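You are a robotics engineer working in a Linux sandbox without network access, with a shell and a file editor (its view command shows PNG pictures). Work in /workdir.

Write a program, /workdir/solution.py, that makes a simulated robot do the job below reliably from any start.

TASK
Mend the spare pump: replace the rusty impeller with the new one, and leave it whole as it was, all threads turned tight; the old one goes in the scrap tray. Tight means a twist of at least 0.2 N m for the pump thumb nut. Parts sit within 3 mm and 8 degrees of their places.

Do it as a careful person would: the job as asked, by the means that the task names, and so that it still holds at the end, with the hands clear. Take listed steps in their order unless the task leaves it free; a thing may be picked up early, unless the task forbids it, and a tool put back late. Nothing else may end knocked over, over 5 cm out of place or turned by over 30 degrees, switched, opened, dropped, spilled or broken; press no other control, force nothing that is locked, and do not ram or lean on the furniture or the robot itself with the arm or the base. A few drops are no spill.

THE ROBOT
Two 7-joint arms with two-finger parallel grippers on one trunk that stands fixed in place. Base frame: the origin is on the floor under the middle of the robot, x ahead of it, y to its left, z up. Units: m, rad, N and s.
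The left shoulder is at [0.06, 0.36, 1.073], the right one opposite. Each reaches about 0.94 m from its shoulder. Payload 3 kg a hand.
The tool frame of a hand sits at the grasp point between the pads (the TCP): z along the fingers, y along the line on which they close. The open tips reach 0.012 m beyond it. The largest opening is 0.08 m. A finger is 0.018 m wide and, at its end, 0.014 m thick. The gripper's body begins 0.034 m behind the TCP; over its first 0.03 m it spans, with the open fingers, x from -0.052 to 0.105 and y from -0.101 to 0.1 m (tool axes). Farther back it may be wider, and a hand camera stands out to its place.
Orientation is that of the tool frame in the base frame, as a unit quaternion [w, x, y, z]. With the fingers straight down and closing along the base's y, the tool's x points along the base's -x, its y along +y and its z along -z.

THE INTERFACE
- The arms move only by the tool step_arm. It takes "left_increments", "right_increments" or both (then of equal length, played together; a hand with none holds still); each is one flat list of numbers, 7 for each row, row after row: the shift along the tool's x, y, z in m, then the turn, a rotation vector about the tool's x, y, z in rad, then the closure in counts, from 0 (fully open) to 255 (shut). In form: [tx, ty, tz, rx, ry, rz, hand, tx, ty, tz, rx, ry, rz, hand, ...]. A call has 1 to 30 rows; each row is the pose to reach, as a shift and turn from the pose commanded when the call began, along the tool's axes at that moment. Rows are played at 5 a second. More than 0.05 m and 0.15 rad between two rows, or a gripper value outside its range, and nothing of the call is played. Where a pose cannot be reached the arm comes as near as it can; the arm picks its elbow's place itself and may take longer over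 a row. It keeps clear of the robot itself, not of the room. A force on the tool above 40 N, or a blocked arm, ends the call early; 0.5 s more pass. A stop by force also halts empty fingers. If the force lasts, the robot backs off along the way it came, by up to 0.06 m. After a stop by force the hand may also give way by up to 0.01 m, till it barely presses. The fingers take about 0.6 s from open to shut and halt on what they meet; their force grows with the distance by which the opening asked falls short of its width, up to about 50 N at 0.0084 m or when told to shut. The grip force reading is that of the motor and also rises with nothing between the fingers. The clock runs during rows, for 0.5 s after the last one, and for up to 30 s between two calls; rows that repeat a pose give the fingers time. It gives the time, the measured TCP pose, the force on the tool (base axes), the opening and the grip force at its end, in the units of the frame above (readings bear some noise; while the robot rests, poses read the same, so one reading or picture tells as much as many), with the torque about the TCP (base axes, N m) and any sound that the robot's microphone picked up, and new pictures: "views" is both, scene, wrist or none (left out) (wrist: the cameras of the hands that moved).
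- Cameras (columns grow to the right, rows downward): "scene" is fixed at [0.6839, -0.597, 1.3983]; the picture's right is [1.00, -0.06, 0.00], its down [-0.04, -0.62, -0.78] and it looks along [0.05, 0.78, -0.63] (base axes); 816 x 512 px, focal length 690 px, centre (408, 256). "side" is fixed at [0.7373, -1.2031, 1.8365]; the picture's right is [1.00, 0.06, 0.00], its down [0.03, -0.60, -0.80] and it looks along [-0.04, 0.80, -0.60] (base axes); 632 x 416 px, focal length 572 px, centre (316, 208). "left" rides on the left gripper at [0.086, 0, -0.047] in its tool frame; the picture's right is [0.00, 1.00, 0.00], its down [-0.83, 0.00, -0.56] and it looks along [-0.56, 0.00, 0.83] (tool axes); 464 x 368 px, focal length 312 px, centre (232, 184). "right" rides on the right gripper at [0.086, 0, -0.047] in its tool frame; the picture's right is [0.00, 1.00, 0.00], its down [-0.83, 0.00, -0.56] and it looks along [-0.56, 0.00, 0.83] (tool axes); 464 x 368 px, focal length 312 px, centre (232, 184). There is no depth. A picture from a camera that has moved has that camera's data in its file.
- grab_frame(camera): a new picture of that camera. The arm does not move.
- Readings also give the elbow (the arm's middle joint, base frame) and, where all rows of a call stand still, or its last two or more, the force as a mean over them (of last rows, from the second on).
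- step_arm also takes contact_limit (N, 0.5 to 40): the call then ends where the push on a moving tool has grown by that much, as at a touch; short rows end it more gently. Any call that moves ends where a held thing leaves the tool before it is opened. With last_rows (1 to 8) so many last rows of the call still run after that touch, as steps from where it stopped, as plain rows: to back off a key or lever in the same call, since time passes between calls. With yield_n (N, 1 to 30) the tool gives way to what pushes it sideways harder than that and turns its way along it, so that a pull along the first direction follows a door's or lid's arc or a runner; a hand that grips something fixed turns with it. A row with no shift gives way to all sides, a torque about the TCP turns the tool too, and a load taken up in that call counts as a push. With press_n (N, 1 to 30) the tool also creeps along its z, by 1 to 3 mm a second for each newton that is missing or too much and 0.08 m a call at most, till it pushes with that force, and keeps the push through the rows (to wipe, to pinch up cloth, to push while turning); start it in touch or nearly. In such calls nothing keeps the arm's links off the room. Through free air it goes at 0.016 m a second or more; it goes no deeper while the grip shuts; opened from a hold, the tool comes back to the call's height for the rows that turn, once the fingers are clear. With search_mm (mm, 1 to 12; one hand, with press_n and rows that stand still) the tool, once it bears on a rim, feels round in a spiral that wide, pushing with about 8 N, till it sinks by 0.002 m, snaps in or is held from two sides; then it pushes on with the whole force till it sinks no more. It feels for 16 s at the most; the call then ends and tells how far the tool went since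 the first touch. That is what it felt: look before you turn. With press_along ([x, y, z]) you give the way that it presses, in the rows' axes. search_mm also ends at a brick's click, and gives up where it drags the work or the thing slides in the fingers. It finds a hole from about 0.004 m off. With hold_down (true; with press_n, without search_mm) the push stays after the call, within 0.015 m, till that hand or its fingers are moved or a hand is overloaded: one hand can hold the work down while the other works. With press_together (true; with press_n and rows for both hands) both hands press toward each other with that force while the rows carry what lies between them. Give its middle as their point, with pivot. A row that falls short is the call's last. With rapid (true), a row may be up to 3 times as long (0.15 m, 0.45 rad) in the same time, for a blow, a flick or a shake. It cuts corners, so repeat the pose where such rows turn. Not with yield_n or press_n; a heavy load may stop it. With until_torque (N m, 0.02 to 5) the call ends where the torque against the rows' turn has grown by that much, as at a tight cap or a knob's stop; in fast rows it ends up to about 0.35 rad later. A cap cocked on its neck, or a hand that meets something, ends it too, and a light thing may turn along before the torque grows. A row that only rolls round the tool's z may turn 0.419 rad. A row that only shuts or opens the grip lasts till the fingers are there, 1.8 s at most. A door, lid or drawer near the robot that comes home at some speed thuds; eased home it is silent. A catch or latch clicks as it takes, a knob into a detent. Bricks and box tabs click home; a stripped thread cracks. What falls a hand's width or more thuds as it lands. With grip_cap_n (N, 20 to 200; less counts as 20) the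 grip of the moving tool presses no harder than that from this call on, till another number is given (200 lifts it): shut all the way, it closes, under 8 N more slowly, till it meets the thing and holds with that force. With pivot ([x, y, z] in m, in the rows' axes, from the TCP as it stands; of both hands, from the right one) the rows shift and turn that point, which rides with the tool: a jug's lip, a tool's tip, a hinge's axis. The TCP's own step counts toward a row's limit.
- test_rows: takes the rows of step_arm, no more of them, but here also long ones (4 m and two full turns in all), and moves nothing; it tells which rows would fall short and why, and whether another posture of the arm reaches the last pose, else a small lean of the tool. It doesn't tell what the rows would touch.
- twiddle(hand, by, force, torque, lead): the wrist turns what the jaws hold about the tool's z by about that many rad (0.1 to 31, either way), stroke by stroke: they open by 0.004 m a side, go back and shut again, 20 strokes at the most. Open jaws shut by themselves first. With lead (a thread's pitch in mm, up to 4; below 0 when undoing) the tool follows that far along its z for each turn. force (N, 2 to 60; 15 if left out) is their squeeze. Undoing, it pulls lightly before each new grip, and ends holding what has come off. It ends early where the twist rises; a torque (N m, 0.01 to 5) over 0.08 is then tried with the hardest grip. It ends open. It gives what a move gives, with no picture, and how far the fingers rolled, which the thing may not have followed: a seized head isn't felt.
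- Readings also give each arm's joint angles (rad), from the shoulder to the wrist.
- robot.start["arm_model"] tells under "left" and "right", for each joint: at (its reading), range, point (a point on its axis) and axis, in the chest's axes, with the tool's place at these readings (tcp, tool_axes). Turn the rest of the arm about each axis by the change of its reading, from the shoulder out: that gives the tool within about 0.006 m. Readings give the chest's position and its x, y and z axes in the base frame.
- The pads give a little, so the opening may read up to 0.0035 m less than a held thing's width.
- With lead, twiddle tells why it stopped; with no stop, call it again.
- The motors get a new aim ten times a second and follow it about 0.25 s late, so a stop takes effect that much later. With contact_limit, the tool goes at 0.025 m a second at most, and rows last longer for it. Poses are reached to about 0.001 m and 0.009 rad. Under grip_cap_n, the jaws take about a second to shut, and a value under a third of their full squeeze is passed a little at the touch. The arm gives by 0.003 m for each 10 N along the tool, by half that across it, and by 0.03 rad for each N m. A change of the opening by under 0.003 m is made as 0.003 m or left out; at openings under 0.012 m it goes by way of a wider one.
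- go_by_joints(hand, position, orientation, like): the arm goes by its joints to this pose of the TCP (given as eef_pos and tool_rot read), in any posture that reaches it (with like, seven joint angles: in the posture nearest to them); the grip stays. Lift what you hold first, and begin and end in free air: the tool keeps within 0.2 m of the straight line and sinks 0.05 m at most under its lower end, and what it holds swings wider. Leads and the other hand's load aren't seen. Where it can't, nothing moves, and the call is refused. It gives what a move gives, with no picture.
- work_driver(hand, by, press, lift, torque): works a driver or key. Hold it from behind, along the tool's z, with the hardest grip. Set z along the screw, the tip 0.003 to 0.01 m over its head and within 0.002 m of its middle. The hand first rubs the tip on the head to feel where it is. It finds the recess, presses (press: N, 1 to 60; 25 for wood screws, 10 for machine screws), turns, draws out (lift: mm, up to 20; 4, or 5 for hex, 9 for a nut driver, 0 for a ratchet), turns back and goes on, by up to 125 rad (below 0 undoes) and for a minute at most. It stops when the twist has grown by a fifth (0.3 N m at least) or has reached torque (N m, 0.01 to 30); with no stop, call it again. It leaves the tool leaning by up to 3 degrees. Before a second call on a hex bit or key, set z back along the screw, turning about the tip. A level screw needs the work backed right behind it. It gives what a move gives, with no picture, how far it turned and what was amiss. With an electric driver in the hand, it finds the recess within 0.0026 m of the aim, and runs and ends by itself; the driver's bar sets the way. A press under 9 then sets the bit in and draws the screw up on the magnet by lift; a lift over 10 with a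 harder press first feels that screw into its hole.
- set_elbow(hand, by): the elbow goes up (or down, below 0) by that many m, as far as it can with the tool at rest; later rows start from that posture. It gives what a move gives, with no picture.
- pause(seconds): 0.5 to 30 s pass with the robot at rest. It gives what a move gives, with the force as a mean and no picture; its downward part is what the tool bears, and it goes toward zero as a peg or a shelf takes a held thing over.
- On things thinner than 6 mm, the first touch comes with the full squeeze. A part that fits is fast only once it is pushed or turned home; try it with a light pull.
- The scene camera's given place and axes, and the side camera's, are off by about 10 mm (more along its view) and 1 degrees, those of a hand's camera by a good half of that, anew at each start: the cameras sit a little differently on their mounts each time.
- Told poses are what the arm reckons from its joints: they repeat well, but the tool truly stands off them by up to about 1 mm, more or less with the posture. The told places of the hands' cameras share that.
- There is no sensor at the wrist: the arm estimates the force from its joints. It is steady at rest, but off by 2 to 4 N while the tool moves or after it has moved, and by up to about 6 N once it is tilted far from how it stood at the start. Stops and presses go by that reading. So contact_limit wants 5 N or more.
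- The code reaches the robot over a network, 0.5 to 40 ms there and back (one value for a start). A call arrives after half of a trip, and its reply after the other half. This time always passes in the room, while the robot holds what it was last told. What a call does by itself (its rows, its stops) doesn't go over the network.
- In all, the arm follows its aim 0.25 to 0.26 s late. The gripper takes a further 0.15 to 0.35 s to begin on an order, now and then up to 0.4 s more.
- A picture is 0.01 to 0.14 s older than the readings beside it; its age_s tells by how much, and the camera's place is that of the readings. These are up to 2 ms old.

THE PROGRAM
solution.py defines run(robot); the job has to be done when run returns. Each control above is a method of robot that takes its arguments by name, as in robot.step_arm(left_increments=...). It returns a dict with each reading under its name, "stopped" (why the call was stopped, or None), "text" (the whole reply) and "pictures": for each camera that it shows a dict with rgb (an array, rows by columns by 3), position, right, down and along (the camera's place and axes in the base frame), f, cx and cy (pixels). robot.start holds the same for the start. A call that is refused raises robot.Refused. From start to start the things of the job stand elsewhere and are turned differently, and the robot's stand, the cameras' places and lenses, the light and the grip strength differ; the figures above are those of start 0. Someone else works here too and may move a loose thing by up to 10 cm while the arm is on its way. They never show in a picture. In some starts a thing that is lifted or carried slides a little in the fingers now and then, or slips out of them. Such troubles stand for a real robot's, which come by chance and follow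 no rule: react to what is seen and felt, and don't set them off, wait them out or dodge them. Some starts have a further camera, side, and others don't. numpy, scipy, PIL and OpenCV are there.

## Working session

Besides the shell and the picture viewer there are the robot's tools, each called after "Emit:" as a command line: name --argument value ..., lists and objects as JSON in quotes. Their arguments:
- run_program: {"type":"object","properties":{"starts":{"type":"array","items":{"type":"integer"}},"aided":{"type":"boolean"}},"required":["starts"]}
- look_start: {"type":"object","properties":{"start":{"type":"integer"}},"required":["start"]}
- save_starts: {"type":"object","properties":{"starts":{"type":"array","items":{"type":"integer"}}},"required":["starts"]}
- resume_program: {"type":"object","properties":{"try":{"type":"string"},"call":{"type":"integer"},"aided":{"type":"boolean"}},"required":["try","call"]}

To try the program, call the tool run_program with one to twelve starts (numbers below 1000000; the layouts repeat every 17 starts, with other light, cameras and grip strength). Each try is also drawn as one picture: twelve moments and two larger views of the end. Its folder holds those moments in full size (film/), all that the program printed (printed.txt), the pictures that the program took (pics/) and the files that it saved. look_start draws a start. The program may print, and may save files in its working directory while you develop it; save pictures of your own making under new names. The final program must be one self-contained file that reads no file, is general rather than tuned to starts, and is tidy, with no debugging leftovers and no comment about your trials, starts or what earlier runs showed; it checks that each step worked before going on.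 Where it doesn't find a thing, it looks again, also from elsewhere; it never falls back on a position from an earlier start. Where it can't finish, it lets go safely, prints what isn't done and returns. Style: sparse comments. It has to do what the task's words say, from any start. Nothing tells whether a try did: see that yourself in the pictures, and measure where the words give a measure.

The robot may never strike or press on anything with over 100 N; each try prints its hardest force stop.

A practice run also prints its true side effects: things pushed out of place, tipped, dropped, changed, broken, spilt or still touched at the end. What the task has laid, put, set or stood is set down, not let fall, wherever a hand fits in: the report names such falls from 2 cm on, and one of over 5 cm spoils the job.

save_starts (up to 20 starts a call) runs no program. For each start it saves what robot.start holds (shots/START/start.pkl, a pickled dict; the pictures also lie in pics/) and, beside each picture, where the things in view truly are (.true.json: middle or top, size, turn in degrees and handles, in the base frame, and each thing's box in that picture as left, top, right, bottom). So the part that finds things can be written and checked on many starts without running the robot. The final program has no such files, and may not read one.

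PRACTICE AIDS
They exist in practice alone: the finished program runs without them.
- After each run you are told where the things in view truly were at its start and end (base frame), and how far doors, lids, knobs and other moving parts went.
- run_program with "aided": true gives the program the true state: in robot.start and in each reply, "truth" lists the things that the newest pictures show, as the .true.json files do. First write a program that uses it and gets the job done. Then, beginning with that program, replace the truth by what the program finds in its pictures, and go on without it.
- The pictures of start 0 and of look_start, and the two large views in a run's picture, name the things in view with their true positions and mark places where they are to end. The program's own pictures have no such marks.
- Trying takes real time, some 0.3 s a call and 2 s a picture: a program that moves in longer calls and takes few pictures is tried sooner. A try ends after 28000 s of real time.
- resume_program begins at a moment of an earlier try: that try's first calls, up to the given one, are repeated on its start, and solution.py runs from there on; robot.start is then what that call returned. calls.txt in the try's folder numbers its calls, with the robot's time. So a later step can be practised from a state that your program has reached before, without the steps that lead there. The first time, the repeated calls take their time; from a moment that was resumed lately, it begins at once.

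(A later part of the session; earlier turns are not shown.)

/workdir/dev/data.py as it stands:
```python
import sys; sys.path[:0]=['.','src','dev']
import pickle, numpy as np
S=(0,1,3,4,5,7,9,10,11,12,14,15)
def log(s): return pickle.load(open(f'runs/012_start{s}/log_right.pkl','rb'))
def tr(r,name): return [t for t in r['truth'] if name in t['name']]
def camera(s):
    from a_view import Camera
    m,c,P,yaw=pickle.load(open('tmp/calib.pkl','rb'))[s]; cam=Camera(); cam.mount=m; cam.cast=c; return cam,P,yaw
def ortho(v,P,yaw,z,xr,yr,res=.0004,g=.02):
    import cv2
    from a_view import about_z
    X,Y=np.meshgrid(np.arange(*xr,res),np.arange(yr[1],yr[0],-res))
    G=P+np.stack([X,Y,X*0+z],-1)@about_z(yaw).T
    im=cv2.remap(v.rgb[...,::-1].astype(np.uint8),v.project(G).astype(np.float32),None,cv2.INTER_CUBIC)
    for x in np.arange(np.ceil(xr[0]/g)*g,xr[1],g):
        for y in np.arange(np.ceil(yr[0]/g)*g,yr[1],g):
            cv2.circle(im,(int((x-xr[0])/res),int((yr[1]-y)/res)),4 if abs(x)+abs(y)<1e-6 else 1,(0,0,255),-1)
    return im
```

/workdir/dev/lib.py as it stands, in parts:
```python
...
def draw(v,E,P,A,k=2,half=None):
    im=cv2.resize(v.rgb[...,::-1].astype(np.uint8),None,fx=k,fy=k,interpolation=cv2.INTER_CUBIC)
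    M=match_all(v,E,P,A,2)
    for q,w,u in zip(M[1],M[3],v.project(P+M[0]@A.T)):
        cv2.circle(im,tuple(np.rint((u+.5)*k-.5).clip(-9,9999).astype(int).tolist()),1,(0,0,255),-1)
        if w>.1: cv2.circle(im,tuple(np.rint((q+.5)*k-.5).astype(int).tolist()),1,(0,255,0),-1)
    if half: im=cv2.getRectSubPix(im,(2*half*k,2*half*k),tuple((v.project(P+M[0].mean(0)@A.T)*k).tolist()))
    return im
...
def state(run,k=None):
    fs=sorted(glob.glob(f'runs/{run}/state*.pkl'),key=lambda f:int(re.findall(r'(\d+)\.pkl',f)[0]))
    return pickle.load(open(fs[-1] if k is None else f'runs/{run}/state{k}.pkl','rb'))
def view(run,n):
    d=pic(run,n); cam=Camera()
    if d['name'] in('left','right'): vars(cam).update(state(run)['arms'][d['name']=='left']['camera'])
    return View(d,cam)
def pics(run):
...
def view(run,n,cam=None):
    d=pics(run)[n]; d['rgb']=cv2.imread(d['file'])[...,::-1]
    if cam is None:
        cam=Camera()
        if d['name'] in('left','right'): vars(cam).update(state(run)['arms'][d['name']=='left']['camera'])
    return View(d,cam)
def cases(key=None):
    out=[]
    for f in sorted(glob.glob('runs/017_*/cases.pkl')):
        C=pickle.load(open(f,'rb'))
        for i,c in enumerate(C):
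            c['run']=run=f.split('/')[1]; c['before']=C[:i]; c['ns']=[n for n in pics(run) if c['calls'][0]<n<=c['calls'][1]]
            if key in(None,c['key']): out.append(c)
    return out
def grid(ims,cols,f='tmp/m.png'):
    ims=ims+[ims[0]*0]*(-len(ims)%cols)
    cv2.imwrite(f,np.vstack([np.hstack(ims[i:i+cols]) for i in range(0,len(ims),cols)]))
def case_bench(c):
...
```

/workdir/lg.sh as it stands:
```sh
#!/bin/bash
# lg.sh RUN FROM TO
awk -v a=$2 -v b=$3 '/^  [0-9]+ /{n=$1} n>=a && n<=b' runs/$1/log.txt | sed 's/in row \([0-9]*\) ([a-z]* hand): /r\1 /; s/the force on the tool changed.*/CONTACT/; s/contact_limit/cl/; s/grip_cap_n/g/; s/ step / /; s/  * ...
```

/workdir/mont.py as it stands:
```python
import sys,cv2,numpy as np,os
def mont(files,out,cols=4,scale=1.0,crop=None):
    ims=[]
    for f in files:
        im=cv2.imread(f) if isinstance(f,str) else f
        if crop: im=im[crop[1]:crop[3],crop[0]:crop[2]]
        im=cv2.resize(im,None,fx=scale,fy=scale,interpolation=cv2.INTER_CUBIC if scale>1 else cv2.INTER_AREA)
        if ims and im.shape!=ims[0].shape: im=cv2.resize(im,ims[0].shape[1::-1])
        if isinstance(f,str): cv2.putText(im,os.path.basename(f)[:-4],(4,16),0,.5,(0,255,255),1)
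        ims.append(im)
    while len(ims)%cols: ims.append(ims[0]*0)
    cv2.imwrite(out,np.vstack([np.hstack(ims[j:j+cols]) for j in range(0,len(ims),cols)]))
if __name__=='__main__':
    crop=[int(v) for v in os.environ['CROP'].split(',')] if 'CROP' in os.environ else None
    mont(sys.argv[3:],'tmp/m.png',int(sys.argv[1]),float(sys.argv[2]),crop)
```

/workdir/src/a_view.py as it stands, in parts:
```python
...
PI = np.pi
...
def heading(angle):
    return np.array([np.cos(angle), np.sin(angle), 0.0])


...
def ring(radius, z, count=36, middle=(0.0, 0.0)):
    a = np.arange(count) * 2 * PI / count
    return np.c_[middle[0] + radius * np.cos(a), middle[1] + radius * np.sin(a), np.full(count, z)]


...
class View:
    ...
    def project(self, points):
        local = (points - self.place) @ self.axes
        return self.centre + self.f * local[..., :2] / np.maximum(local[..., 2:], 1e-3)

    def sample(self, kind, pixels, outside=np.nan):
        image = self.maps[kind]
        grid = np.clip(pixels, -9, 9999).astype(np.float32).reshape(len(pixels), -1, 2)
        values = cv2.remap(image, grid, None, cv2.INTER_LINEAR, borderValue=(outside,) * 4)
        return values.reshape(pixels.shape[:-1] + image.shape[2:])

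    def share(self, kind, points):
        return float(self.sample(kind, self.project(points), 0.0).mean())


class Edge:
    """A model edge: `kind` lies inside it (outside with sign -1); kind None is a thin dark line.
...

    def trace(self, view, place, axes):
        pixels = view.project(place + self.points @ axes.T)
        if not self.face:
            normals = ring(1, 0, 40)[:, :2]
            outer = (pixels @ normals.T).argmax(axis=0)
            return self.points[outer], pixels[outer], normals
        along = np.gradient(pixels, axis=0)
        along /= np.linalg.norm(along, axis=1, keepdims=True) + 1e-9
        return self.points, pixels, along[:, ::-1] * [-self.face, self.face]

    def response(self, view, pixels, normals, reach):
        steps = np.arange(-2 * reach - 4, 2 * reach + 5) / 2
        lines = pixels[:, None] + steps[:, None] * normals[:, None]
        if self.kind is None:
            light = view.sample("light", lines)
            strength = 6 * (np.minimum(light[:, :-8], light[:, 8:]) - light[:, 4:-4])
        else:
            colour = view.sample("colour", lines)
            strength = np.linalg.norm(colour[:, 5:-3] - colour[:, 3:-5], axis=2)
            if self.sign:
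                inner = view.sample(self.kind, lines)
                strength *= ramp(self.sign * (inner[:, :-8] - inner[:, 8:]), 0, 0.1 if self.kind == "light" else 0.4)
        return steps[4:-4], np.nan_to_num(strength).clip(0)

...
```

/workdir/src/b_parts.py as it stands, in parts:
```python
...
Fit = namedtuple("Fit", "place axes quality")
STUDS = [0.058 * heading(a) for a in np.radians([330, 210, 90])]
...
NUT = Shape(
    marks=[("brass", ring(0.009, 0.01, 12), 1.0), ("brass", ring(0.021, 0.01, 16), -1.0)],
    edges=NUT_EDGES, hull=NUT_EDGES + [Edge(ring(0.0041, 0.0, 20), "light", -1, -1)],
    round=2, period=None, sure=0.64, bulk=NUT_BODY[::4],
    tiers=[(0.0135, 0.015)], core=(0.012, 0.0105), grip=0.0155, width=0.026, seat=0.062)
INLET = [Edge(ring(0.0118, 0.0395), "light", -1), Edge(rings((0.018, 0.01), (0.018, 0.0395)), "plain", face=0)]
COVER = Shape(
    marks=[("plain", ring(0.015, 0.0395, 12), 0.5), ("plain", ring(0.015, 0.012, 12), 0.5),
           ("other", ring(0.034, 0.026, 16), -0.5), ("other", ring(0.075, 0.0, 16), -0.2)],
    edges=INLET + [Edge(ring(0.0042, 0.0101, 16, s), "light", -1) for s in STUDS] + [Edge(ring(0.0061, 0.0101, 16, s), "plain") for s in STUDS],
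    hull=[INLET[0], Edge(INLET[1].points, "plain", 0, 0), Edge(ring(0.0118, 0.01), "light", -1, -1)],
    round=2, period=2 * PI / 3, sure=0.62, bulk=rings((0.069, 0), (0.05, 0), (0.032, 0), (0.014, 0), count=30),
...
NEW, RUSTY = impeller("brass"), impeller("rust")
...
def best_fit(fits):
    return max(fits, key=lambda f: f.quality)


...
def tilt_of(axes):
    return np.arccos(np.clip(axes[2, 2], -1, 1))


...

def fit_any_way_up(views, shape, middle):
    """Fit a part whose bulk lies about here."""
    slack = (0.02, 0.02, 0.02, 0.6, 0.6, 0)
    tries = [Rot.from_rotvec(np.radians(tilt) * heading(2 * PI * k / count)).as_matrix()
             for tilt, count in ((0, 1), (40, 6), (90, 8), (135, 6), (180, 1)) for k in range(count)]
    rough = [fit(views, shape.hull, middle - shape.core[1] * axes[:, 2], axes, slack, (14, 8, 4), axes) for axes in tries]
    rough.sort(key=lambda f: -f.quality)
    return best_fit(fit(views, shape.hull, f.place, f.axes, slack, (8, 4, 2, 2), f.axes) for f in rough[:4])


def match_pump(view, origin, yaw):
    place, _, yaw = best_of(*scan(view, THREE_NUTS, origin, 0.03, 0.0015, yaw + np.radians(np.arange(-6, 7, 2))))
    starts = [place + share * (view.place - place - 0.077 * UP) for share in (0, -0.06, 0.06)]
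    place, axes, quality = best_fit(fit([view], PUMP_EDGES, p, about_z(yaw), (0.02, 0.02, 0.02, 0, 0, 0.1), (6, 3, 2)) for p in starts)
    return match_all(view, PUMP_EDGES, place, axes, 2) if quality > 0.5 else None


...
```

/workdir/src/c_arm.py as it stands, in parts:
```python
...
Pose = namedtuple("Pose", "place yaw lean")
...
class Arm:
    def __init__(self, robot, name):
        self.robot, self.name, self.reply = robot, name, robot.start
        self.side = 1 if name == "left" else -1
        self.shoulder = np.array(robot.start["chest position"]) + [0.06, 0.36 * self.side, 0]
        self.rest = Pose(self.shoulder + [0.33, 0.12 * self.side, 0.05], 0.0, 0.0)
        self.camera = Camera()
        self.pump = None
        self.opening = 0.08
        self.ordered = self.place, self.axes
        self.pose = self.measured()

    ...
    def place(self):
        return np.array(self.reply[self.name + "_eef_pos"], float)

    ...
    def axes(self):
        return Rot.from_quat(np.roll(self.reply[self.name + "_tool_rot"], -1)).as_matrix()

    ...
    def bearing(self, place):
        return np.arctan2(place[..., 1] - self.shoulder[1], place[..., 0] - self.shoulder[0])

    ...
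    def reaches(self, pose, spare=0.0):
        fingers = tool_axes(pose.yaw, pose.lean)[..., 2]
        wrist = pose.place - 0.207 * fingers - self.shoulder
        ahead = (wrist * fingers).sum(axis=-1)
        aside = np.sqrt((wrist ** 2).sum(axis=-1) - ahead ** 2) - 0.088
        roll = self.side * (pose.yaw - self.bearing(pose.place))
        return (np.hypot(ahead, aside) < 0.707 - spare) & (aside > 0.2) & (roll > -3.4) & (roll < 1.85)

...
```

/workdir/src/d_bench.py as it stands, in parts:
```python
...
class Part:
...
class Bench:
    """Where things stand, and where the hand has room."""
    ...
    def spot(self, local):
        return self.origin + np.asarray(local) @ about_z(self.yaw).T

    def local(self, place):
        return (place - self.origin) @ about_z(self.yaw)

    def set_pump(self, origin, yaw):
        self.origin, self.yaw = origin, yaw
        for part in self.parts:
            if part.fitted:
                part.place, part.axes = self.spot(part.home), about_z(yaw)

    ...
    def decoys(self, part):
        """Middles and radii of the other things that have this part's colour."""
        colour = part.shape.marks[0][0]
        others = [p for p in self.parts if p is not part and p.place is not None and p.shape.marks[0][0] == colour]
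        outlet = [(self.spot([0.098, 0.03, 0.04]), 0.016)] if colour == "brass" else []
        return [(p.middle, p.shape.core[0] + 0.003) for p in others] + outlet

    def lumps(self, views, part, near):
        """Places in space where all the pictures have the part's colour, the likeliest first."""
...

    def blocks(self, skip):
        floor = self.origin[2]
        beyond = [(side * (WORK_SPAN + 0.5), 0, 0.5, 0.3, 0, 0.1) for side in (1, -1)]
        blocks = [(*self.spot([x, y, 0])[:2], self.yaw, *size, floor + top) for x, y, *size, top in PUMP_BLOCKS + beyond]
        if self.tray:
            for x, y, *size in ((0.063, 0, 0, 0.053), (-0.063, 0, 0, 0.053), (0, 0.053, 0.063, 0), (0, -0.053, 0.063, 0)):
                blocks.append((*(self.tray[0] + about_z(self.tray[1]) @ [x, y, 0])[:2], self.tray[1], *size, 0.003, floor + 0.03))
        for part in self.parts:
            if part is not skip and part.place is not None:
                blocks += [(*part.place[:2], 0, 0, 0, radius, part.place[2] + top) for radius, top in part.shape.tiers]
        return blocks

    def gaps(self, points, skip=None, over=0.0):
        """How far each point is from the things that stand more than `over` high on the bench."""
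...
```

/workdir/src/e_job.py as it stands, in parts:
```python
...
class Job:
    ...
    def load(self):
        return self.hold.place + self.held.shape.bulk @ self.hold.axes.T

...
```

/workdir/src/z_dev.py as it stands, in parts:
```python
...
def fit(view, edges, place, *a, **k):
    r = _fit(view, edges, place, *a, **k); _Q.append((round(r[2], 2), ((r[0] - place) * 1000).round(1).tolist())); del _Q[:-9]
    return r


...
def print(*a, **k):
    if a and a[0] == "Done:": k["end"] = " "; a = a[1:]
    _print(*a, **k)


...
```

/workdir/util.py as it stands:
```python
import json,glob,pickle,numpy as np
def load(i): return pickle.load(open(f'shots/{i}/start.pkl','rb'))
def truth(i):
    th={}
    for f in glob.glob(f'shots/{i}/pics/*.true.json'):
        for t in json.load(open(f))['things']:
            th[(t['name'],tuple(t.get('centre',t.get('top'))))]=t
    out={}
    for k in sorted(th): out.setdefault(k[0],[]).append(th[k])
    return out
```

View /workdir/start0/pics/000_scene.png

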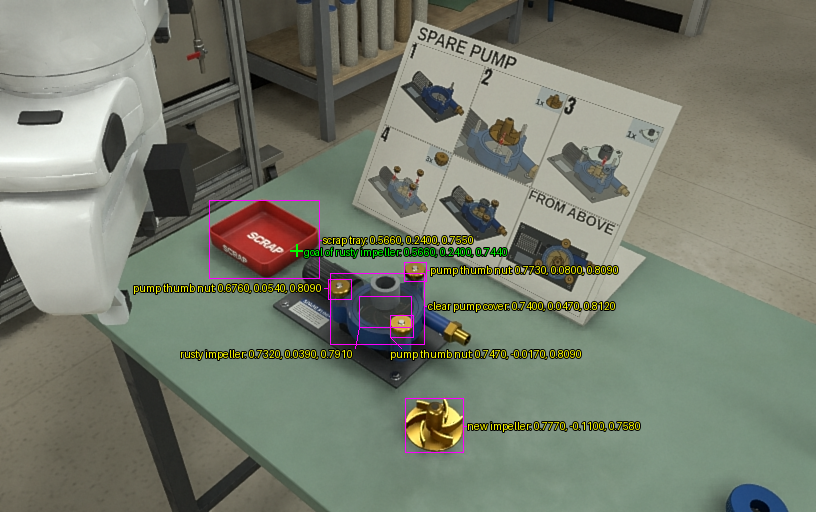

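```bash
cd /workdir && grep -E '^  10[3-7] ' runs/018_start2/log.txt; grep -n '^10[3-7]' runs/018_start2/calls.txt | cut -c1-300; ls runs/018_start2/film; tail -8 runs/018_start2/calls.txt | cut -c1-400
```

```text
  103 t180.8 r step n13 [ 0.8379 -0.2979  0.8055] e [-0.3 -0.8  0.1] y-30 l0.61 F [0.7, -2.7, -3.1] w 0.0376 cpu2.6   
  104 pic right
  105 t181.8 r step n2 [ 0.8386 -0.2965  0.791 ] e [0.4 0.6 0.6] y-30 l0.61 F [0.3, -3.0, -1.7] w 0.0376    
  106 t185.5 r step n12 contact_limit=6 [ 0.8373 -0.3003  0.777 ] e [-0.9 -3.2 21.6] y-30 l0.61 F [0.6, -2.6, -2.4] w 0.0376   {'the right forearm leant on something, up to 46 N': '', 'hardest press of base, trunk or arm so far': '43 N'} in row 12 (right hand): the arm was blocked (forearm on something outside)
  107 t186.8 r step n4 [ 0.837  -0.3     0.8268] e [-0.3  0.3 -0.2] y-30 l0.62 F [1.2, -2.3, -3.1] w 0.0376   {'hardest press of base, trunk or arm so far': '43 N'} 
103:103 63.6 s test_rows
104:104 63.6 s test_rows
105:105 63.7 s test_rows
106:106 63.7 s test_rows
107:107 63.8 s test_rows
00_0s.png
01_10s.png
02_26s.png
03_39s.png
04_52s.png
05_69s.png
06_86s.png
07_108s.png
08_125s.png
09_142s.png
10_171s.png
11_187s.png
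161 175.0 s step_arm
162 175.0 s grab_frame
163 180.8 s step_arm
164 180.9 s grab_frame
165 181.8 s step_arm
166 185.5 s step_arm
167 186.8 s step_arm
168 186.8 s grab_frame
```

View /workdir/runs/018_start2/film.png

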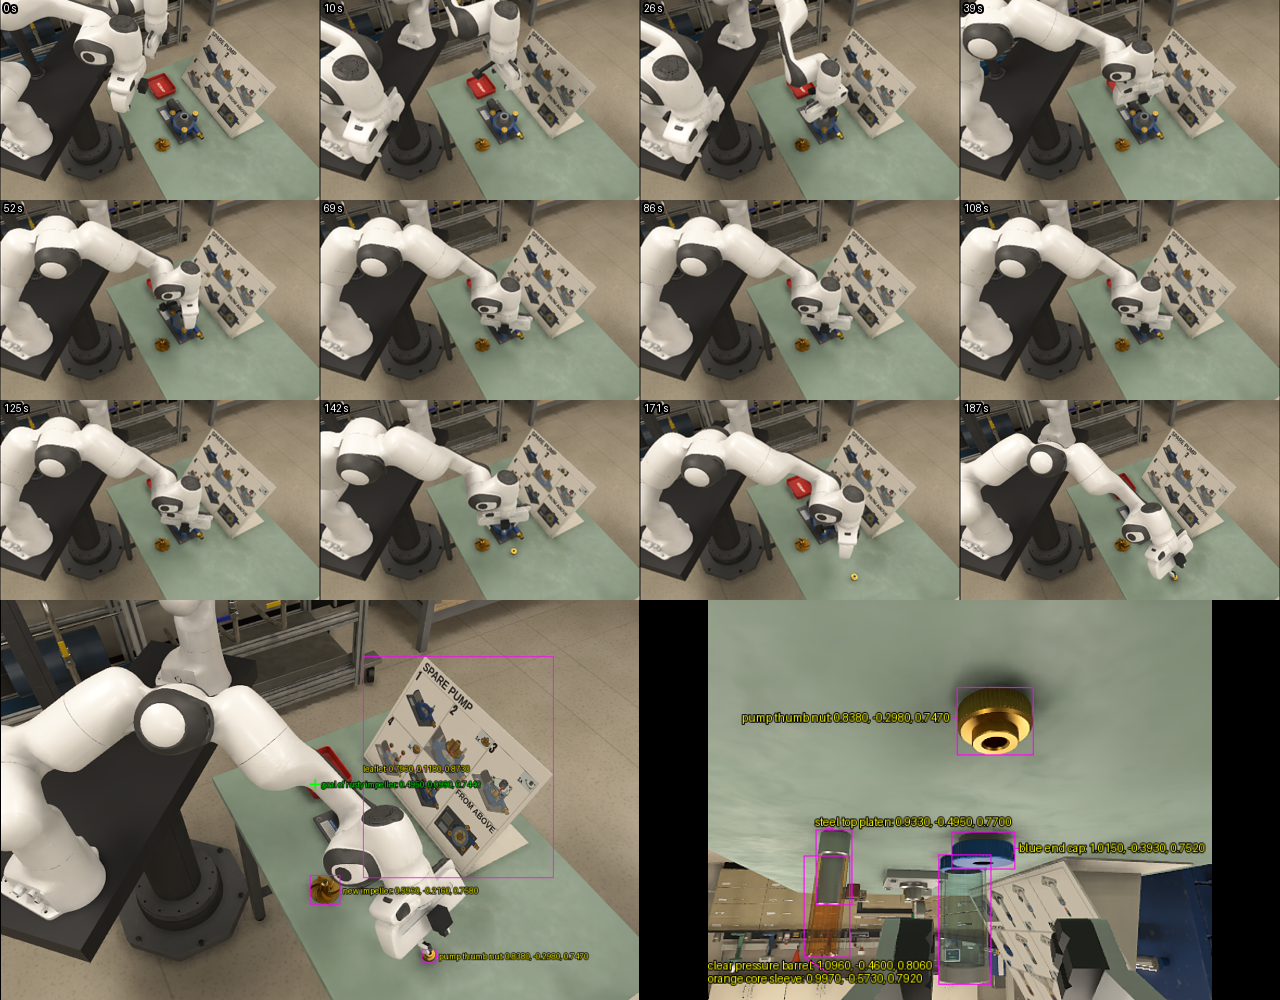

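```bash
cd /workdir && ./lg.sh 018_start0 288 470 190 | grep -E '^[=>!]|cl=|g=' | head -50; python3 - <<'E'
import sys; sys.path[:0]=['dev']
from lib import *
class R: start={'chest position':[0,0,1.073]}
def mk(n):
    a=Arm.__new__(Arm); a.side=1 if n=='left' else -1; a.shoulder=np.array([.06,.36*a.side,1.073]); return a
from collections import Counter
C=Counter(); shown=0
for f in glob.glob('runs/018_*/reach.pkl'):
    for n,p,k,t in pickle.load(open(f,'rb')):
        a=mk(n); p=Pose(*p); m=bool(a.reaches(p)); ok='short' not in t and 'REF' not in t
        C[(p.lean,m,ok)]+=1
        if m and not ok and shown<14: shown+=1; print(n,p.place.round(2),round(a.side*(p.yaw-a.bearing(p.place)),2),p.lean,k,t[:260].replace('\n',' '))
print(sorted(C.items()))
E
```

```text
> find cover
= circle 0.49 [0.7074 0.0135 0.8507] t153 T[1.5 2.2 -13.8] y117.0 t22
= circle 0.45 [0.6516 0.1455 0.7449] t100 T[49.7 -137.3 77.5] y117.0 t22
= circle 0.49 [0.5921 0.1203 0.734] t72 T[110. -84.9 78.6] y117.0 t22
= circle 0.51 [0.6885 0.1807 0.7441] t94 T[40.6 -144.3 76.2] y117.0 t22
= circle 0.45 [0.7166 0.0848 0.7544] t111 T[-13.5 -76.9 71.9] y117.0 t22
= circle 0.41 [0.706 0.0123 0.8506] t149 T[1.5 3. -14.5] y117.0 t22
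= circle 0.34 [0.7913 -0.3239 0.7487] t92 T[-61.7 360. 71.] y117.0 t22
= circle 0.56 [0.6504 0.092 0.7497] t92 T[78.7 -55.5 69.9] y117.0 t22
= circle 0.4 [0.7678 -0.0078 0.7606] t36 T[-63.2 25.1 42.3] y117.0 t22
= circle 0.21 [1.0202 0.0359 0.8332] t41 T[-312.5 -24.4 -29.3] y117.0 t22
= circle 0.22 [0.6348 -0.2508 0.7397] t72 T[67.2 259.2 73.1] y117.0 t22
= circle 0.26 [0.3435 -0.0681 0.8366] t142 T[363.1 98.4 -1.8] y117.0 t22
= circle 0.38 [0.689 0.0976 0.7713] t33 T[36.1 -70.9 30.8] y117.0 t22
= circle 0.46 [0.6239 0.058 0.7578] t128 T[80.6 -47.3 73.5] y117.0 t22
= circle 0.55 [0.7209 0.027 0.8052] t22 T[-0.2 0.2 -4.8] y117.0 t22
= circle 0.4 [0.9851 0.0577 0.7972] t131 T[-259. -25. 34.9] y117.0 t22
= circle 0.83 [0.7082 0.0136 0.8507] t158 T[2.2 2.7 -13.2] y117.0 t22
> pick_up cover
! pick_up Trouble('no hand can get at the cover')
right [ 0.57 -0.15  0.76] -3.35 0.61 9 right hand would fall short: row 9 (row 9: joint 2, 7 at its end (1 is at the shoulder); short by 0.003 m and 0.244 rad; another posture of the arm reaches the last pose)
[((-1.0, False, False), 11), ((-1.0, False, True), 7), ((-1.0, True, True), 13), ((-0.85, False, False), 31), ((-0.85, False, True), 14), ((-0.85, True, True), 37), ((-0.5, False, False), 8), ((-0.5, False, True), 3), ((-0.5, True, True), 28), ((0.61, False, False), 11), ((0.61, False, True), 5), ((0.61, True, False), 1), ((0.61, True, True), 28), ((0.75, False, False), 6), ((0.75, False, True), 9), ((0.75, True, True), 28)]
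```

```bash
cd /workdir && python3 - <<'E'
import sys; sys.path[:0]=['dev']
from lib import *
P=pics('018_start0'); ns=[n for n in P if 290<n<304]; print(ns, [n for n in P if n>455])
ims=[cv2.imread(P[n]['file']) for n in ns[:5]+[max(P)] if P[n]['name'] in ('left','right')]
grid(ims,3)
E
cat dev/t24.py
```

```text
[292, 294, 296, 298, 300, 302] [456, 458, 460, 462, 464, 466]
from lib import *
import time
sel={'far':slice(0,3),'near':slice(3,7),'all':slice(0,7)}[sys.argv[1]]
for key in sys.argv[2:]:
  for c in cases(key):
    b,part=case_bench(c); V=[view(c['run'],n) for n in c['ns'][sel]]; t=time.time(); T=c['truth']; out=[]
    for m in b.lumps(V,part,c['drop'] if sys.argv[1]=='far' else T['centre']):
        f=fit_any_way_up(V,part.shape,m)
        if all(np.linalg.norm(f.place+f.axes[:,2]*part.shape.core[1]-d)>r for d,r in b.decoys(part)): out.append((f,m))
    if not out: print(c['run'][4:],key,'none',apart(c['drop'],T['centre']).round(2)); continue
    k=int(np.argmax([f.quality for f,_ in out])); f=out[k][0]; cen=lambda f:f.place+f.axes[:,2]*part.shape.tiers[-1][1]/2
    print(c['run'][9:],key,f"d{apart(c['drop'],T['centre']):.2f}",k,f'q{f.quality:.2f}',((cen(f)-T['centre'])*1000).round(1),f"t{np.degrees(tilt_of(f.axes)):.0f}/{T['tilt']}",'other',max([0]+[round(g.quality,2) for g,_ in out if np.linalg.norm(cen(g)-cen(f))>.004]),f'{time.time()-t:.1f}s')
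```

View /workdir/tmp/m.png

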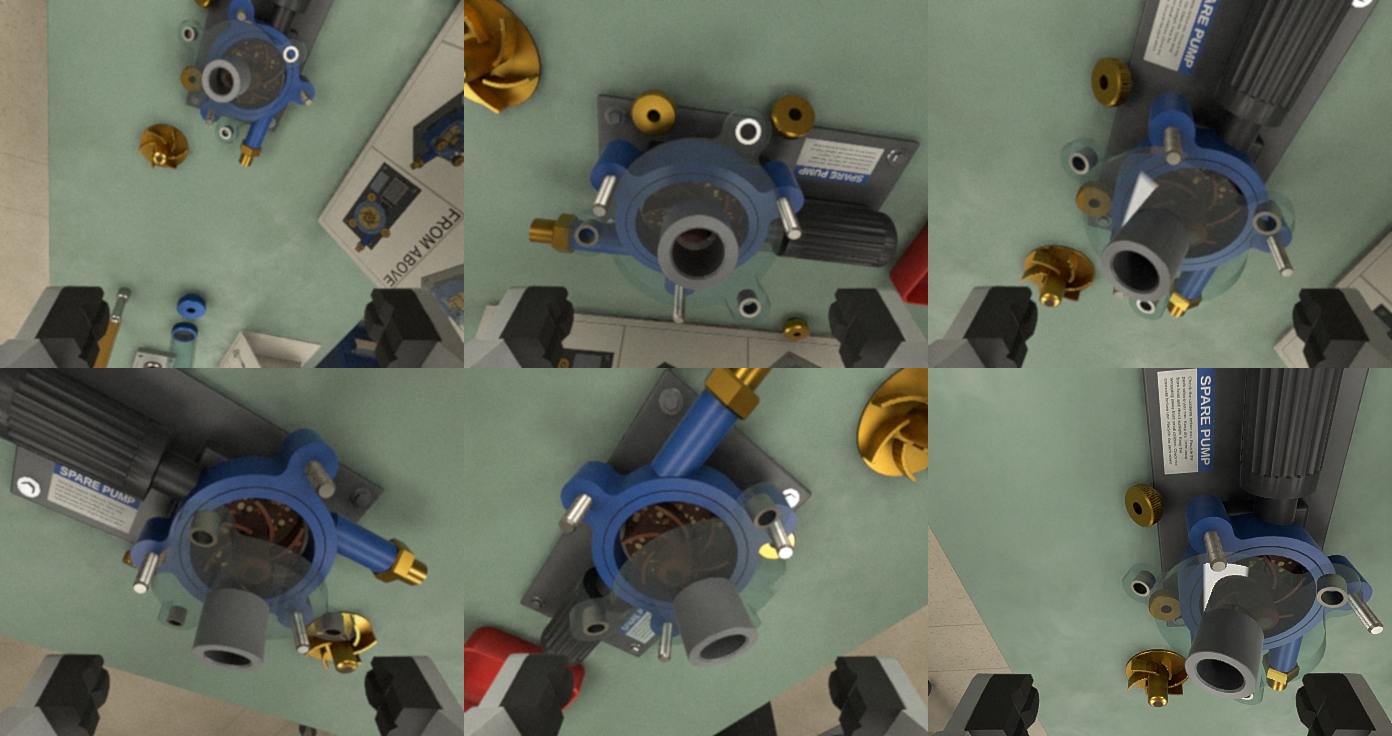

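```bash
cd /workdir && cp -r src src_v2 && cat dev/mock.py && cat dev/data.py | head -40
```

```text
from lib import *
import lib, time
from util import load, truth
class Mock:
    class Refused(Exception): pass
    def __init__(s,st):
        s.start=st; s.r=dict(st); s.t=0; s.n=0; s.pics=0; s.turn=0
        s.P={n:(np.array(st[n+'_eef_pos']),Rot.from_quat(np.roll(st[n+'_tool_rot'],-1)).as_matrix()) for n in ('left','right')}
    def pause(s,seconds): pass
    def grab_frame(s,camera): s.pics+=1; return s.start
    def step_arm(s,**k):
        n='left' if 'left_increments' in k else 'right'; rows=np.array(k[n+'_increments']).reshape(-1,7); assert 1<=len(rows)<=30
        a=np.vstack([np.zeros(7),rows]); m=3 if k.get('rapid') else 1
        assert np.linalg.norm(np.diff(a[:,:3],axis=0),axis=1).max()<=.05*m
        R=Rot.from_rotvec(a[:,3:6]); assert (R[:-1].inv()*R[1:]).magnitude().max()<=.15*m
        p,A=s.P[n]; s.P[n]=p,A=p+A@rows[-1,:3],A@R[-1].as_matrix(); s.t+=.5+.2*len(rows); s.n+=1
        s.r=dict(s.r); s.r[n+'_eef_pos']=p; s.r[n+'_tool_rot']=np.roll(Rot.from_matrix(A).as_quat(),1); s.r['stopped']=None
        j=s.job; near=min((q for q in j.bench.parts if q.place is not None),key=lambda q:np.linalg.norm(q.place+q.shape.grip*UP-p),default=None)
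        s.r[n+'_gripper_width']=.08*(1-rows[-1,6]/255) or (j.held or near).shape.width
        arm=[a for a in j.arms if a.name==n][0]
        s.r[n+'_joint angles']=[0]*6+[arm.side*(arm.pose.yaw-arm.bearing(p))]
        if 'until_torque' in k:
            s.r['stopped']='torque'; arm_y=arm.pose.yaw+R[-1].magnitude()
            s.P[n]=p,A=p,A@R[-1].as_matrix().T; s.r[n+'_tool_rot']=np.roll(Rot.from_matrix(A).as_quat(),1); s.r[n+'_joint angles']=s.q
        s.q=s.r[n+'_joint angles']
        return s.r
def go(i,move=None):
    st=load(i); T=truth(i); c=at(T['rusty impeller'][0]['centre'],.74); y=np.radians(T['rusty impeller'][0]['yaw'])
    rb=Mock(st); j=rb.job=Job(rb); b=j.bench; notes=[]
    V=[]
    for n in ('scene','side'):
        v=View(st['pictures'][n],Camera()); p,_,_=best_of(*scan(v,PUMP_MARKS,c,.1,.002,[y])); v.place=v.place+c-p; V.append(v)
    Arm.look=lambda s:(rb.grab_frame(0),V[0])[1]
    def fp(): b.set_pump(c,y); b.find_leaflet(V[0]); b.chart(V[1])
    j.find_pump=fp; lib.match_pump=lambda *a:1; lib.calibrate=lambda s,o,yy:(c,y)
    def ft(v): b.tray=at(T['scrap tray'][0]['centre'],.74),y
    j.find_tray=ft
    def see(v,p):
        if p.place is None: p.place=at(T['new impeller'][0]['centre'],.74)
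        p.place=at(p.place,.74); return True
    j.see=see; j.is_there=j.is_seated=lambda *p:True; j.is_scrapped=lambda:True
    class NV: share=lambda *a:0
    j.check_hold=lambda:(j.check_grip(),NV())[1]
    Arm.lower=lambda s,pose,beyond:(s.move(pose,.004),0)[1]
    play=Arm.__dict__.get('_play') or Arm.play; Arm._play=play
    def chk(s,steps,**o):
        if not all(p is None or s.reaches(p,-.008) for p,_ in steps): notes.append('UNREACH:'+sys._getframe(1).f_code.co_name+'<'+sys._getframe(2).f_code.co_name)
        return play(s,steps,**o)
    Arm.play=chk
    for name,f in j.steps():
        try: f()
        except Trouble as e: notes.append('FAIL '+str(e)); break
        if name.startswith('take off'):
            p=[p for p in b.parts if name.endswith(p.name)][0]
            x=j.stroke_room(j.arm,p,j.arm.pose.lean) if p.shape is NUT else (0,0,0)
            notes.append(f"{j.arm.name[0]}{j.arm.pose.lean:.2f} {np.degrees(x[2]-x[1]):.0f} ({b.local(p.place)[0]:.2f},{b.local(p.place)[1]:.2f})")
        elif not name.startswith('look'): notes.append(f"{j.arm.name[0]}{j.arm.pose.lean:.2f}".replace('-0.00','').replace('0.00',''))
    print(i,f'{rb.t:.0f}s {rb.n}c {rb.pics}p lf{b.leaflet:.3f}',*notes,sep='|')
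    return j
if __name__=='__main__':
    t0=time.time()
    for i in range(17): go(i)
    print(time.time()-t0)
import sys; sys.path[:0]=['.','src','dev']
import pickle, numpy as np
S=(0,1,3,4,5,7,9,10,11,12,14,15)
def log(s): return pickle.load(open(f'runs/012_start{s}/log_right.pkl','rb'))
def tr(r,name): return [t for t in r['truth'] if name in t['name']]
def camera(s):
    from a_view import Camera
    m,c,P,yaw=pickle.load(open('tmp/calib.pkl','rb'))[s]; cam=Camera(); cam.mount=m; cam.cast=c; return cam,P,yaw
def ortho(v,P,yaw,z,xr,yr,res=.0004,g=.02):
    import cv2
    from a_view import about_z
    X,Y=np.meshgrid(np.arange(*xr,res),np.arange(yr[1],yr[0],-res))
    G=P+np.stack([X,Y,X*0+z],-1)@about_z(yaw).T
    im=cv2.remap(v.rgb[...,::-1].astype(np.uint8),v.project(G).astype(np.float32),None,cv2.INTER_CUBIC)
    for x in np.arange(np.ceil(xr[0]/g)*g,xr[1],g):
        for y in np.arange(np.ceil(yr[0]/g)*g,yr[1],g):
            cv2.circle(im,(int((x-xr[0])/res),int((yr[1]-y)/res)),4 if abs(x)+abs(y)<1e-6 else 1,(0,0,255),-1)
    return im
```

```bash
cd /workdir && cat >> dev/lib.py <<'E'
def run_bench(run,k,arm):
    st=state(run,k)
    P=[Part(f'nut{k}',NUT,s) for k,s in enumerate(STUDS)]+[Part('cover',COVER),Part('rusty',RUSTY),Part('new',NEW,fitted=False)]
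    for p,v in zip(P,st['parts']): vars(p).update(v)
    b=Bench(P); vars(b).update(st['bench']); b.set_pump(*st['arms'][arm=='left']['pump'])
    return b
E
python3 - <<'E'
import sys; sys.path[:0]=['dev']
from lib import *
run='018_start0'; ns=[294,296,298,300]; V=[view(run,n) for n in ns]; b=run_bench(run,4,pics(run)[294]['name']); part=b.parts[3]
for m in b.lumps(V,part,b.spot([0,-.03,0])):
    f=fit_any_way_up(V,COVER,m); print(b.local(m).round(3),round(f.quality,2),b.local(f.place).round(3),np.degrees(tilt_of(f.axes)).round())
ax=Rot.from_rotvec(np.radians(22)*heading(b.yaw)).as_matrix()
f=fit(V,COVER.hull,np.array([0.7209,0.027,0.8052]),ax,(0.02, 0.02, 0.02, 0.6, 0.6, 0),(14,8,4,2,2),ax); print(f.quality,b.local(f.place),b.local(f.place+.025*f.axes[:,2]),np.degrees(tilt_of(f.axes)))
grid([draw(v,COVER.hull,f.place,f.axes,2,90) for v in V],4)
E
```

```text
[-0.    -0.034  0.096] 0.24 [-0.001 -0.034  0.114] 171.0
[-0.013 -0.009  0.041] 0.35 [-0.008  0.011  0.023] 46.0
[ 0.017 -0.009  0.046] 0.31 [ 0.013 -0.005  0.018] 16.0
[-0.004  0.004  0.071] 0.29 [-0.003 -0.014  0.08 ] 130.0
[-0.074 -0.002  0.056] 0.34 [-0.1   -0.001  0.06 ] 104.0
[-0.112  0.011  0.046] 0.37 [-0.127 -0.005  0.041] 78.0
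0.6710526315789473 [-0.00022249 -0.01528817  0.06468474] [ 0.00047557 -0.02539153  0.08754158] 23.89726071635008
```

View /workdir/tmp/m.png

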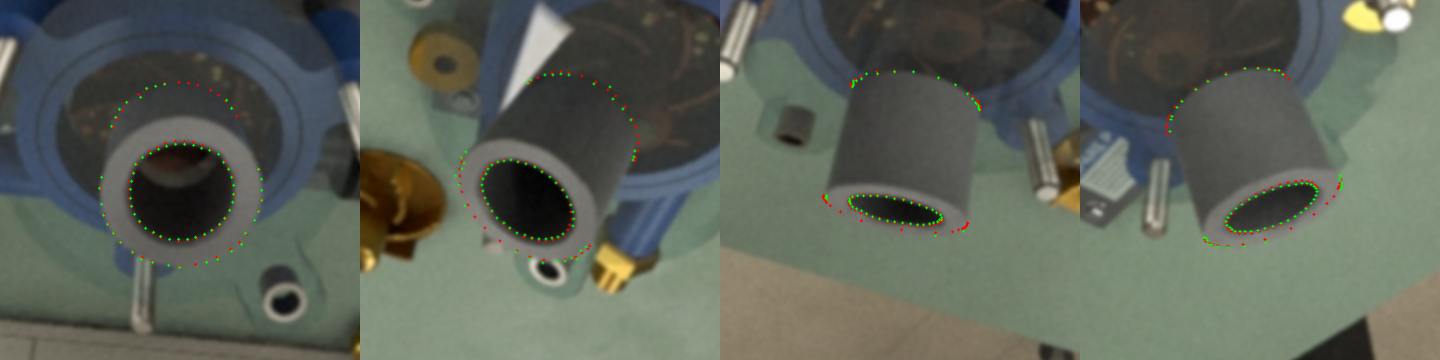

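```bash
cd /workdir && python3 - <<'E'
import re
p='src/a_view.py'; s=open(p).read()
old=s[s.index("    def trace(self"):s.index("    def response(self")]
new='''    def trace(self, view, place, axes):
        points, pixels = self.points, view.project(place + self.points @ axes.T)
        if self.face:
            along = self.face * np.gradient(pixels, axis=0)
        else:
            outer = cv2.convexHull(np.float32(pixels), clockwise=True, returnPoints=False)[:, 0]
            table = np.c_[points, pixels][np.r_[outer, outer[0]]]
            length = np.r_[0, np.cumsum(np.linalg.norm(np.diff(table[:, 3:], axis=0), axis=1))]
            table = np.array([np.interp(np.arange(120) / 120 * length[-1], length, column) for column in table.T]).T
            points, pixels, along = table[1::3, :3], table[1::3, 3:], table[2::3, 3:] - table[::3, 3:]
        return points, pixels, along[:, ::-1] * [-1, 1] / (np.linalg.norm(along, axis=1, keepdims=True) + 1e-9)

'''
s=s.replace(old,new)
s=s.replace('''

    def share(self, kind, points):
        return float(self.sample(kind, self.project(points), 0.0).mean())
''','\n')
open(p,'w').write(s)
p='src/b_parts.py'; s=open(p).read()
old=s[s.index("def fit_any_way_up"):s.index("def match_pump")]
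new='''def fit_any_way_up(views, shape, middle):
    """Fit a part whose bulk lies about here; the cover's tube looks the same from both ends."""
    slack = (0.02, 0.02, 0.02, 0.6, 0.6, 0)
    tilts = ((0, 1), (25, 6), (55, 8)) if shape is COVER else ((0, 1), (40, 6), (90, 8), (135, 6), (180, 1))
    tries = [Rot.from_rotvec(np.radians(tilt) * heading(2 * PI * k / count)).as_matrix() for tilt, count in tilts for k in range(count)]
    reaches = (24, 14, 8, 4) if shape is COVER else (14, 8, 4)
    rough = [fit(views, shape.hull, middle - shape.core[1] * axes[:, 2], axes, slack, reaches, axes) for axes in tries]
    rough.sort(key=lambda f: -f.quality)
    return best_fit(fit(views, shape.hull, f.place, f.axes, slack, (8, 4, 2, 2), f.axes) for f in rough[:4])


'''
s=s.replace(old,new)
s=s.replace('''hull=[INLET[0], Edge(INLET[1].points, "plain", 0, 0), Edge(ring(0.0118, 0.01), "light", -1, -1)],''','''hull=[INLET[0], Edge(INLET[1].points, "plain", 0, 0)],''')
open(p,'w').write(s)
p='src/d_bench.py'; s=open(p).read()
s=s.replace('''    def blocks(self, skip):''','''    def locate(self, views, part, near):
        """The best fit of a loose part near this place, from the pictures in which it is not hidden."""
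        fits = [Fit(None, None, 0.0)]
        for middle in self.lumps(views, part, near):
            rays = np.array([view.place - middle for view in views])
            rays = np.arange(0.004, 0.12, 0.003)[:, None, None] * rays / np.linalg.norm(rays, axis=1, keepdims=True)
            hidden = (self.gaps(middle + rays, part) < 0.002).sum(axis=0)
            clear = [view for view, depth in zip(views, hidden) if depth <= max(np.sort(hidden)[1], hidden.min() + 3)]
            found = fit_any_way_up(clear, part.shape, middle)
            middle = found.place + part.shape.core[1] * found.axes[:, 2]
            if all(np.linalg.norm(middle - other) > 0.7 * radius for other, radius in self.decoys(part)):
                fits.append(found._replace(quality=found.quality - 0.05 * (len(clear) < 3)))
        return best_fit(fits)

    def blocks(self, skip):''')
open(p,'w').write(s)
E
grep -n "agreement" src/*.py
cat > dev/t25.py <<'E'
from lib import *
import time
def show(tag,b,part,V,near,T):
    t=time.time(); f=b.locate(V,part,near); cen=lambda f:f.place+f.axes[:,2]*part.shape.tiers[-1][1]/2
    # best false one: make the true part a decoy
    d=Part('d',part.shape); d.place,d.axes=f.place,f.axes; old=b.decoys; b.decoys=lambda p:old(p)+[(d.middle,part.shape.core[0]*2)]
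    g=b.locate(V,part,near); b.decoys=old
    print(tag,f'q{f.quality:.2f}',((cen(f)-T['centre'])*1000).round(1),f"t{np.degrees(tilt_of(f.axes)):.0f}/{T['tilt']}",f'other {g.quality:.2f}',f'{(time.time()-t)/2:.1f}s')
for key in sys.argv[1:]:
  for c in cases(key):
    b,part=case_bench(c); show(c['run'][9:]+key,b,part,[view(c['run'],n) for n in c['ns'][3:7]],c['truth']['centre'],c['truth'])
  for run,k,n0,loc,t in [('018_start0',1,72,[32,-59,14],0),('018_start0',2,167,[-53,-65,11],45),('018_start0',3,264,[32,-59,14],0),('018_start1',2,241,[-50,-56,18],94),('018_start1',3,277,[73,74,7],0),('018_start12',1,72,[16,-68,8],3),('018_start0',4,290,[0,-24,83],22)]:
    if ['nut','nut','nut','cover'][k-1]!=key: continue
    P=pics(run); ns=[n for n in P if n>n0][1:5]; b=run_bench(run,k,P[ns[0]]['name']); c=b.spot(np.array(loc)/1000)
    show(run+key,b,b.parts[k-1],[view(run,n) for n in ns],c,dict(centre=c,tilt=t))
E
(python3 dev/t25.py nut > tmp/a.txt 2>&1 &  python3 dev/t25.py cover rusty new > tmp/b.txt 2>&1; wait); cat tmp/a.txt tmp/b.txt
```

```text
src/a_view.py:196:def agreement(view, matches, place, axes):
0nut q0.92 [-0.  -0.8  0.5] t2/3 other 0.34 2.5s
0nut q0.72 [-0.   0.1 -0.3] t8/0 other 0.16 2.1s
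1nut q1.00 [ 1.2 -1.2 -0.1] t1/0 other 0.32 2.5s
1nut q0.86 [ 0.8 -0.4  0.9] t90/90 other 0.18 1.2s
12nut q0.89 [-0.8  0.2 -1.6] t37/36 other 0.36 1.7s
12nut q0.83 [-1.   0.2 -1.1] t92/92 other 0.16 1.9s
12nut q0.89 [-1.2 -0.1 -1.4] t2/0 other 0.00 1.3s
13nut q0.96 [ 0.3 -0.6  0.6] t180/180 other 0.00 0.5s
13nut q0.75 [-0.5 -0.2 -0.5] t90/90 other 0.27 1.8s
16nut q0.86 [1.3 0.5 0.6] t1/0 other 0.34 1.8s
2nut q0.97 [-1.   0.7  0.3] t179/180 other 0.40 1.7s
2nut q0.99 [-0.4  0.6 -0.2] t0/0 other 0.36 1.8s
2nut q0.89 [-1.1  1.1 -0.5] t91/90 other 0.41 1.8s
4nut q0.97 [-0.6 -0.   0.4] t179/180 other 0.31 1.8s
4nut q0.90 [-0.2 -0.  -0.3] t1/0 other 0.42 2.2s
7nut q0.95 [0.9 0.4 1.3] t179/180 other 0.35 1.9s
7nut q0.94 [1.2 0.4 1. ] t179/180 other 0.00 0.5s
018_start0nut q0.76 [ 0.6  0.3 -0.5] t3/0 other 0.32 1.9s
018_start0nut q0.79 [ 0.1  0.1 -0.4] t46/45 other 0.66 1.2s
018_start0nut q0.95 [-64.6  55.2  -2.9] t47/0 other 0.38 1.3s
018_start1nut q0.72 [ 1.3 -1.   1.2] t93/94 other 0.30 1.8s
018_start1nut q0.80 [1.5 0.4 0.8] t1/0 other 0.41 1.4s
018_start12nut q0.90 [-1.1 -0.7 -0.3] t3/3 other 0.35 1.6s
0cover q0.77 [-3.1 10.7  2.9] t35/32 other 0.44 2.9s
1cover q0.87 [-5.1 -8.  -4.9] t32/32 other 0.47 1.7s
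12cover q0.82 [-10.1  -5.9  -2.2] t17/17 other 0.39 1.8s
13cover q0.87 [-10.2   0.4   2.6] t20/20 other 0.38 1.7s
16cover q0.81 [  0.9 -11.2   0.6] t22/21 other 0.38 2.2s
2cover q0.92 [-1.9 -9.  -3. ] t17/17 other 0.42 1.7s
4cover q0.90 [-6.5 -7.2 -5.6] t28/28 other 0.51 1.6s
7cover q0.89 [-10.1   3.5   3.3] t20/20 other 0.42 1.5s
018_start0cover q0.70 [1. 0. 0.] t24/22 other 0.41 1.4s
0rusty q0.57 [-0.1 -0.2  0.3] t0/0 other 0.26 2.3s
1rusty q0.60 [ 0.6 -1.3  0.3] t132/132 other 0.00 1.0s
4rusty q0.55 [ 0.2  0.8 -0.2] t132/132 other 0.17 1.3s
0new q0.80 [-0.2  0.1 -0.3] t0/0 other 0.30 0.9s
1new q0.48 [ 1.3 -1.2  0.5] t118/118 other 0.21 1.5s
12new q0.62 [-0.6 -0.6 -1. ] t1/0 other 0.33 2.3s
13new q0.65 [-0.5 -0.2 -0.2] t6/6 other 0.31 2.4s
4new q0.51 [ 0.1 -0.   0.1] t135/134 other 0.28 1.1s
7new q0.58 [1.  0.7 0.8] t132/132 other 0.27 2.3s
```

```bash
cd /workdir && python3 - <<'E'
import sys; sys.path[:0]=['dev']
from lib import *
import pickle
st=pickle.load(open('shots/0/start.pkl','rb'))
m=st['arm_model']['right']; print(m.keys() if isinstance(m,dict) else m)
print(m)
E
grep -h "set_elbow" -r runs/*/calls.txt | head -3
```

```text
dict_keys(['at', 'range', 'point', 'axis', 'slides', 'tcp', 'tool_axes'])
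{'at': [0.2255, -0.13736, 0.09756, 2.21971, 0.01449, 1.05854, 0.31521], 'range': [[-2.86234, 2.86234], [-1.72788, 1.72788], [-2.86234, 2.86234], [0.10472, 3.03687], [-2.86234, 2.86234], [-0.57596, 3.12414], [-3.64774, 2.07694]], 'point': [[0.06, -0.36, 0.0], [0.06, -0.36, 0.0], [0.0178, -0.3697, 0.313], [0.0953, -0.3436, 0.3243], [0.4516, -0.2263, 0.208], [0.4516, -0.2263, 0.208], [0.5354, -0.1991, 0.101]], 'axis': [[0.0, 0.0, 1.0], [-0.2237, 0.9747, 0.0], [-0.1334, -0.0306, 0.9906], [-0.3167, 0.9484, -0.0133], [0.8289, 0.2699, -0.49], [-0.3099, 0.9508, -0.0006], [0.0004, -0.0005, -1.0]], 'slides': [False, False, False, False, False, False, False], 'tcp': [0.5354, -0.1991, 0.001], 'tool_axes': [[-1.0, 0.0001, -0.0004], [0.0001, 1.0, -0.0005], [0.0004, -0.0005, -1.0]]}
```

```bash
cd /workdir && python3 - <<'E'
import sys; sys.path[:0]=['dev']
from lib import *
ims=[]
for run,n in [('018_start1',245),('018_start1',247),('018_start1',281),('018_start1',283),('018_start12',76),('018_start0',171)]:
    ims.append(cv2.imread(pics(run)[n]['file']))
grid(ims,3)
E
```

```text
(no output)
```

View /workdir/tmp/m.png

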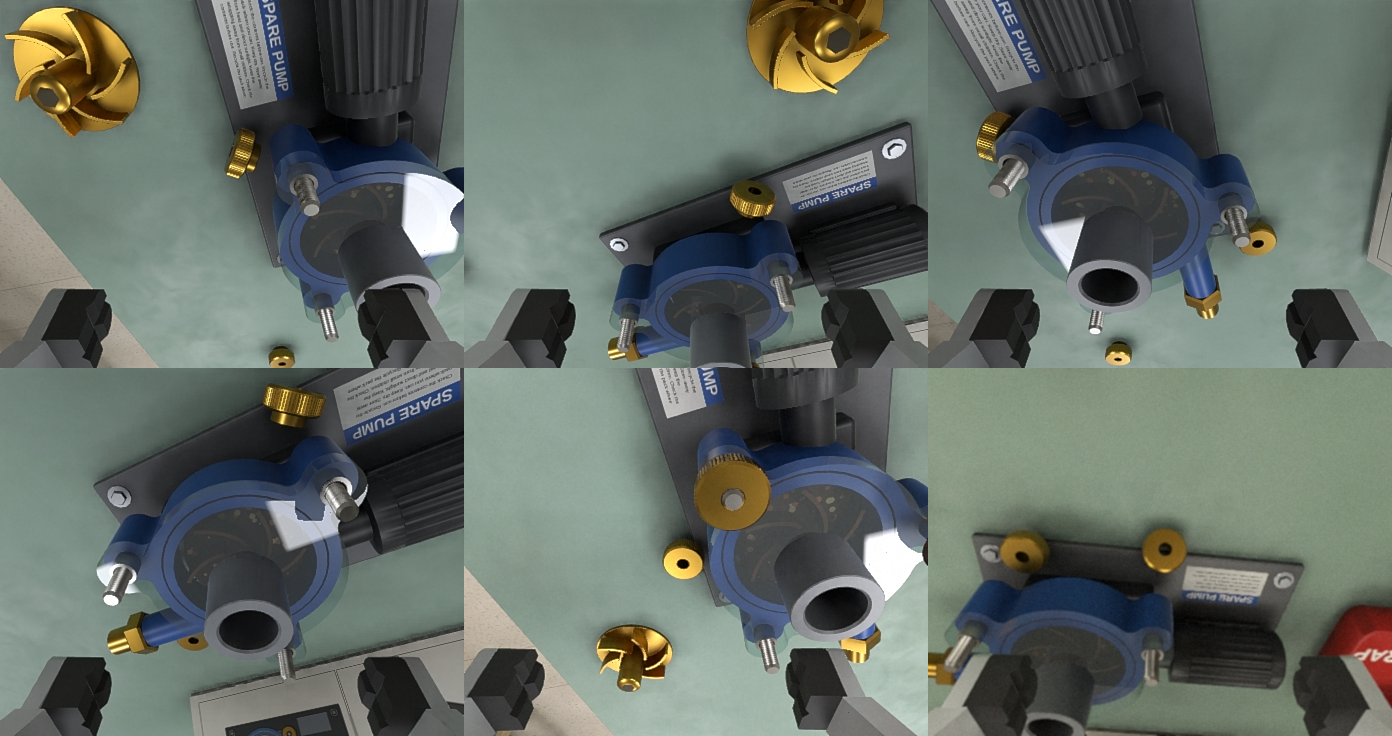

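```bash
cd /workdir && python3 - <<'E'
import cv2,glob,numpy as np
fs=sorted(glob.glob('runs/018_start1/film/*.png'))+sorted(glob.glob('runs/018_start0/film/*.png'))
print(cv2.imread(fs[0]).shape)
ims=[cv2.imread(f) for f in fs]
h,w=ims[0].shape[:2]
ims=[i[int(.1*h):int(.85*h),int(.35*w):int(.8*w)] for i in ims]
ims=[ims[k] for k in (3,4,5,6,7,8,9,10,11,16,17,18,19,20,21)]
cv2.imwrite('tmp/m.png',np.vstack([np.hstack(ims[i:i+5]) for i in (0,5,10)]))
E
```

```text
(400, 640, 3)
```

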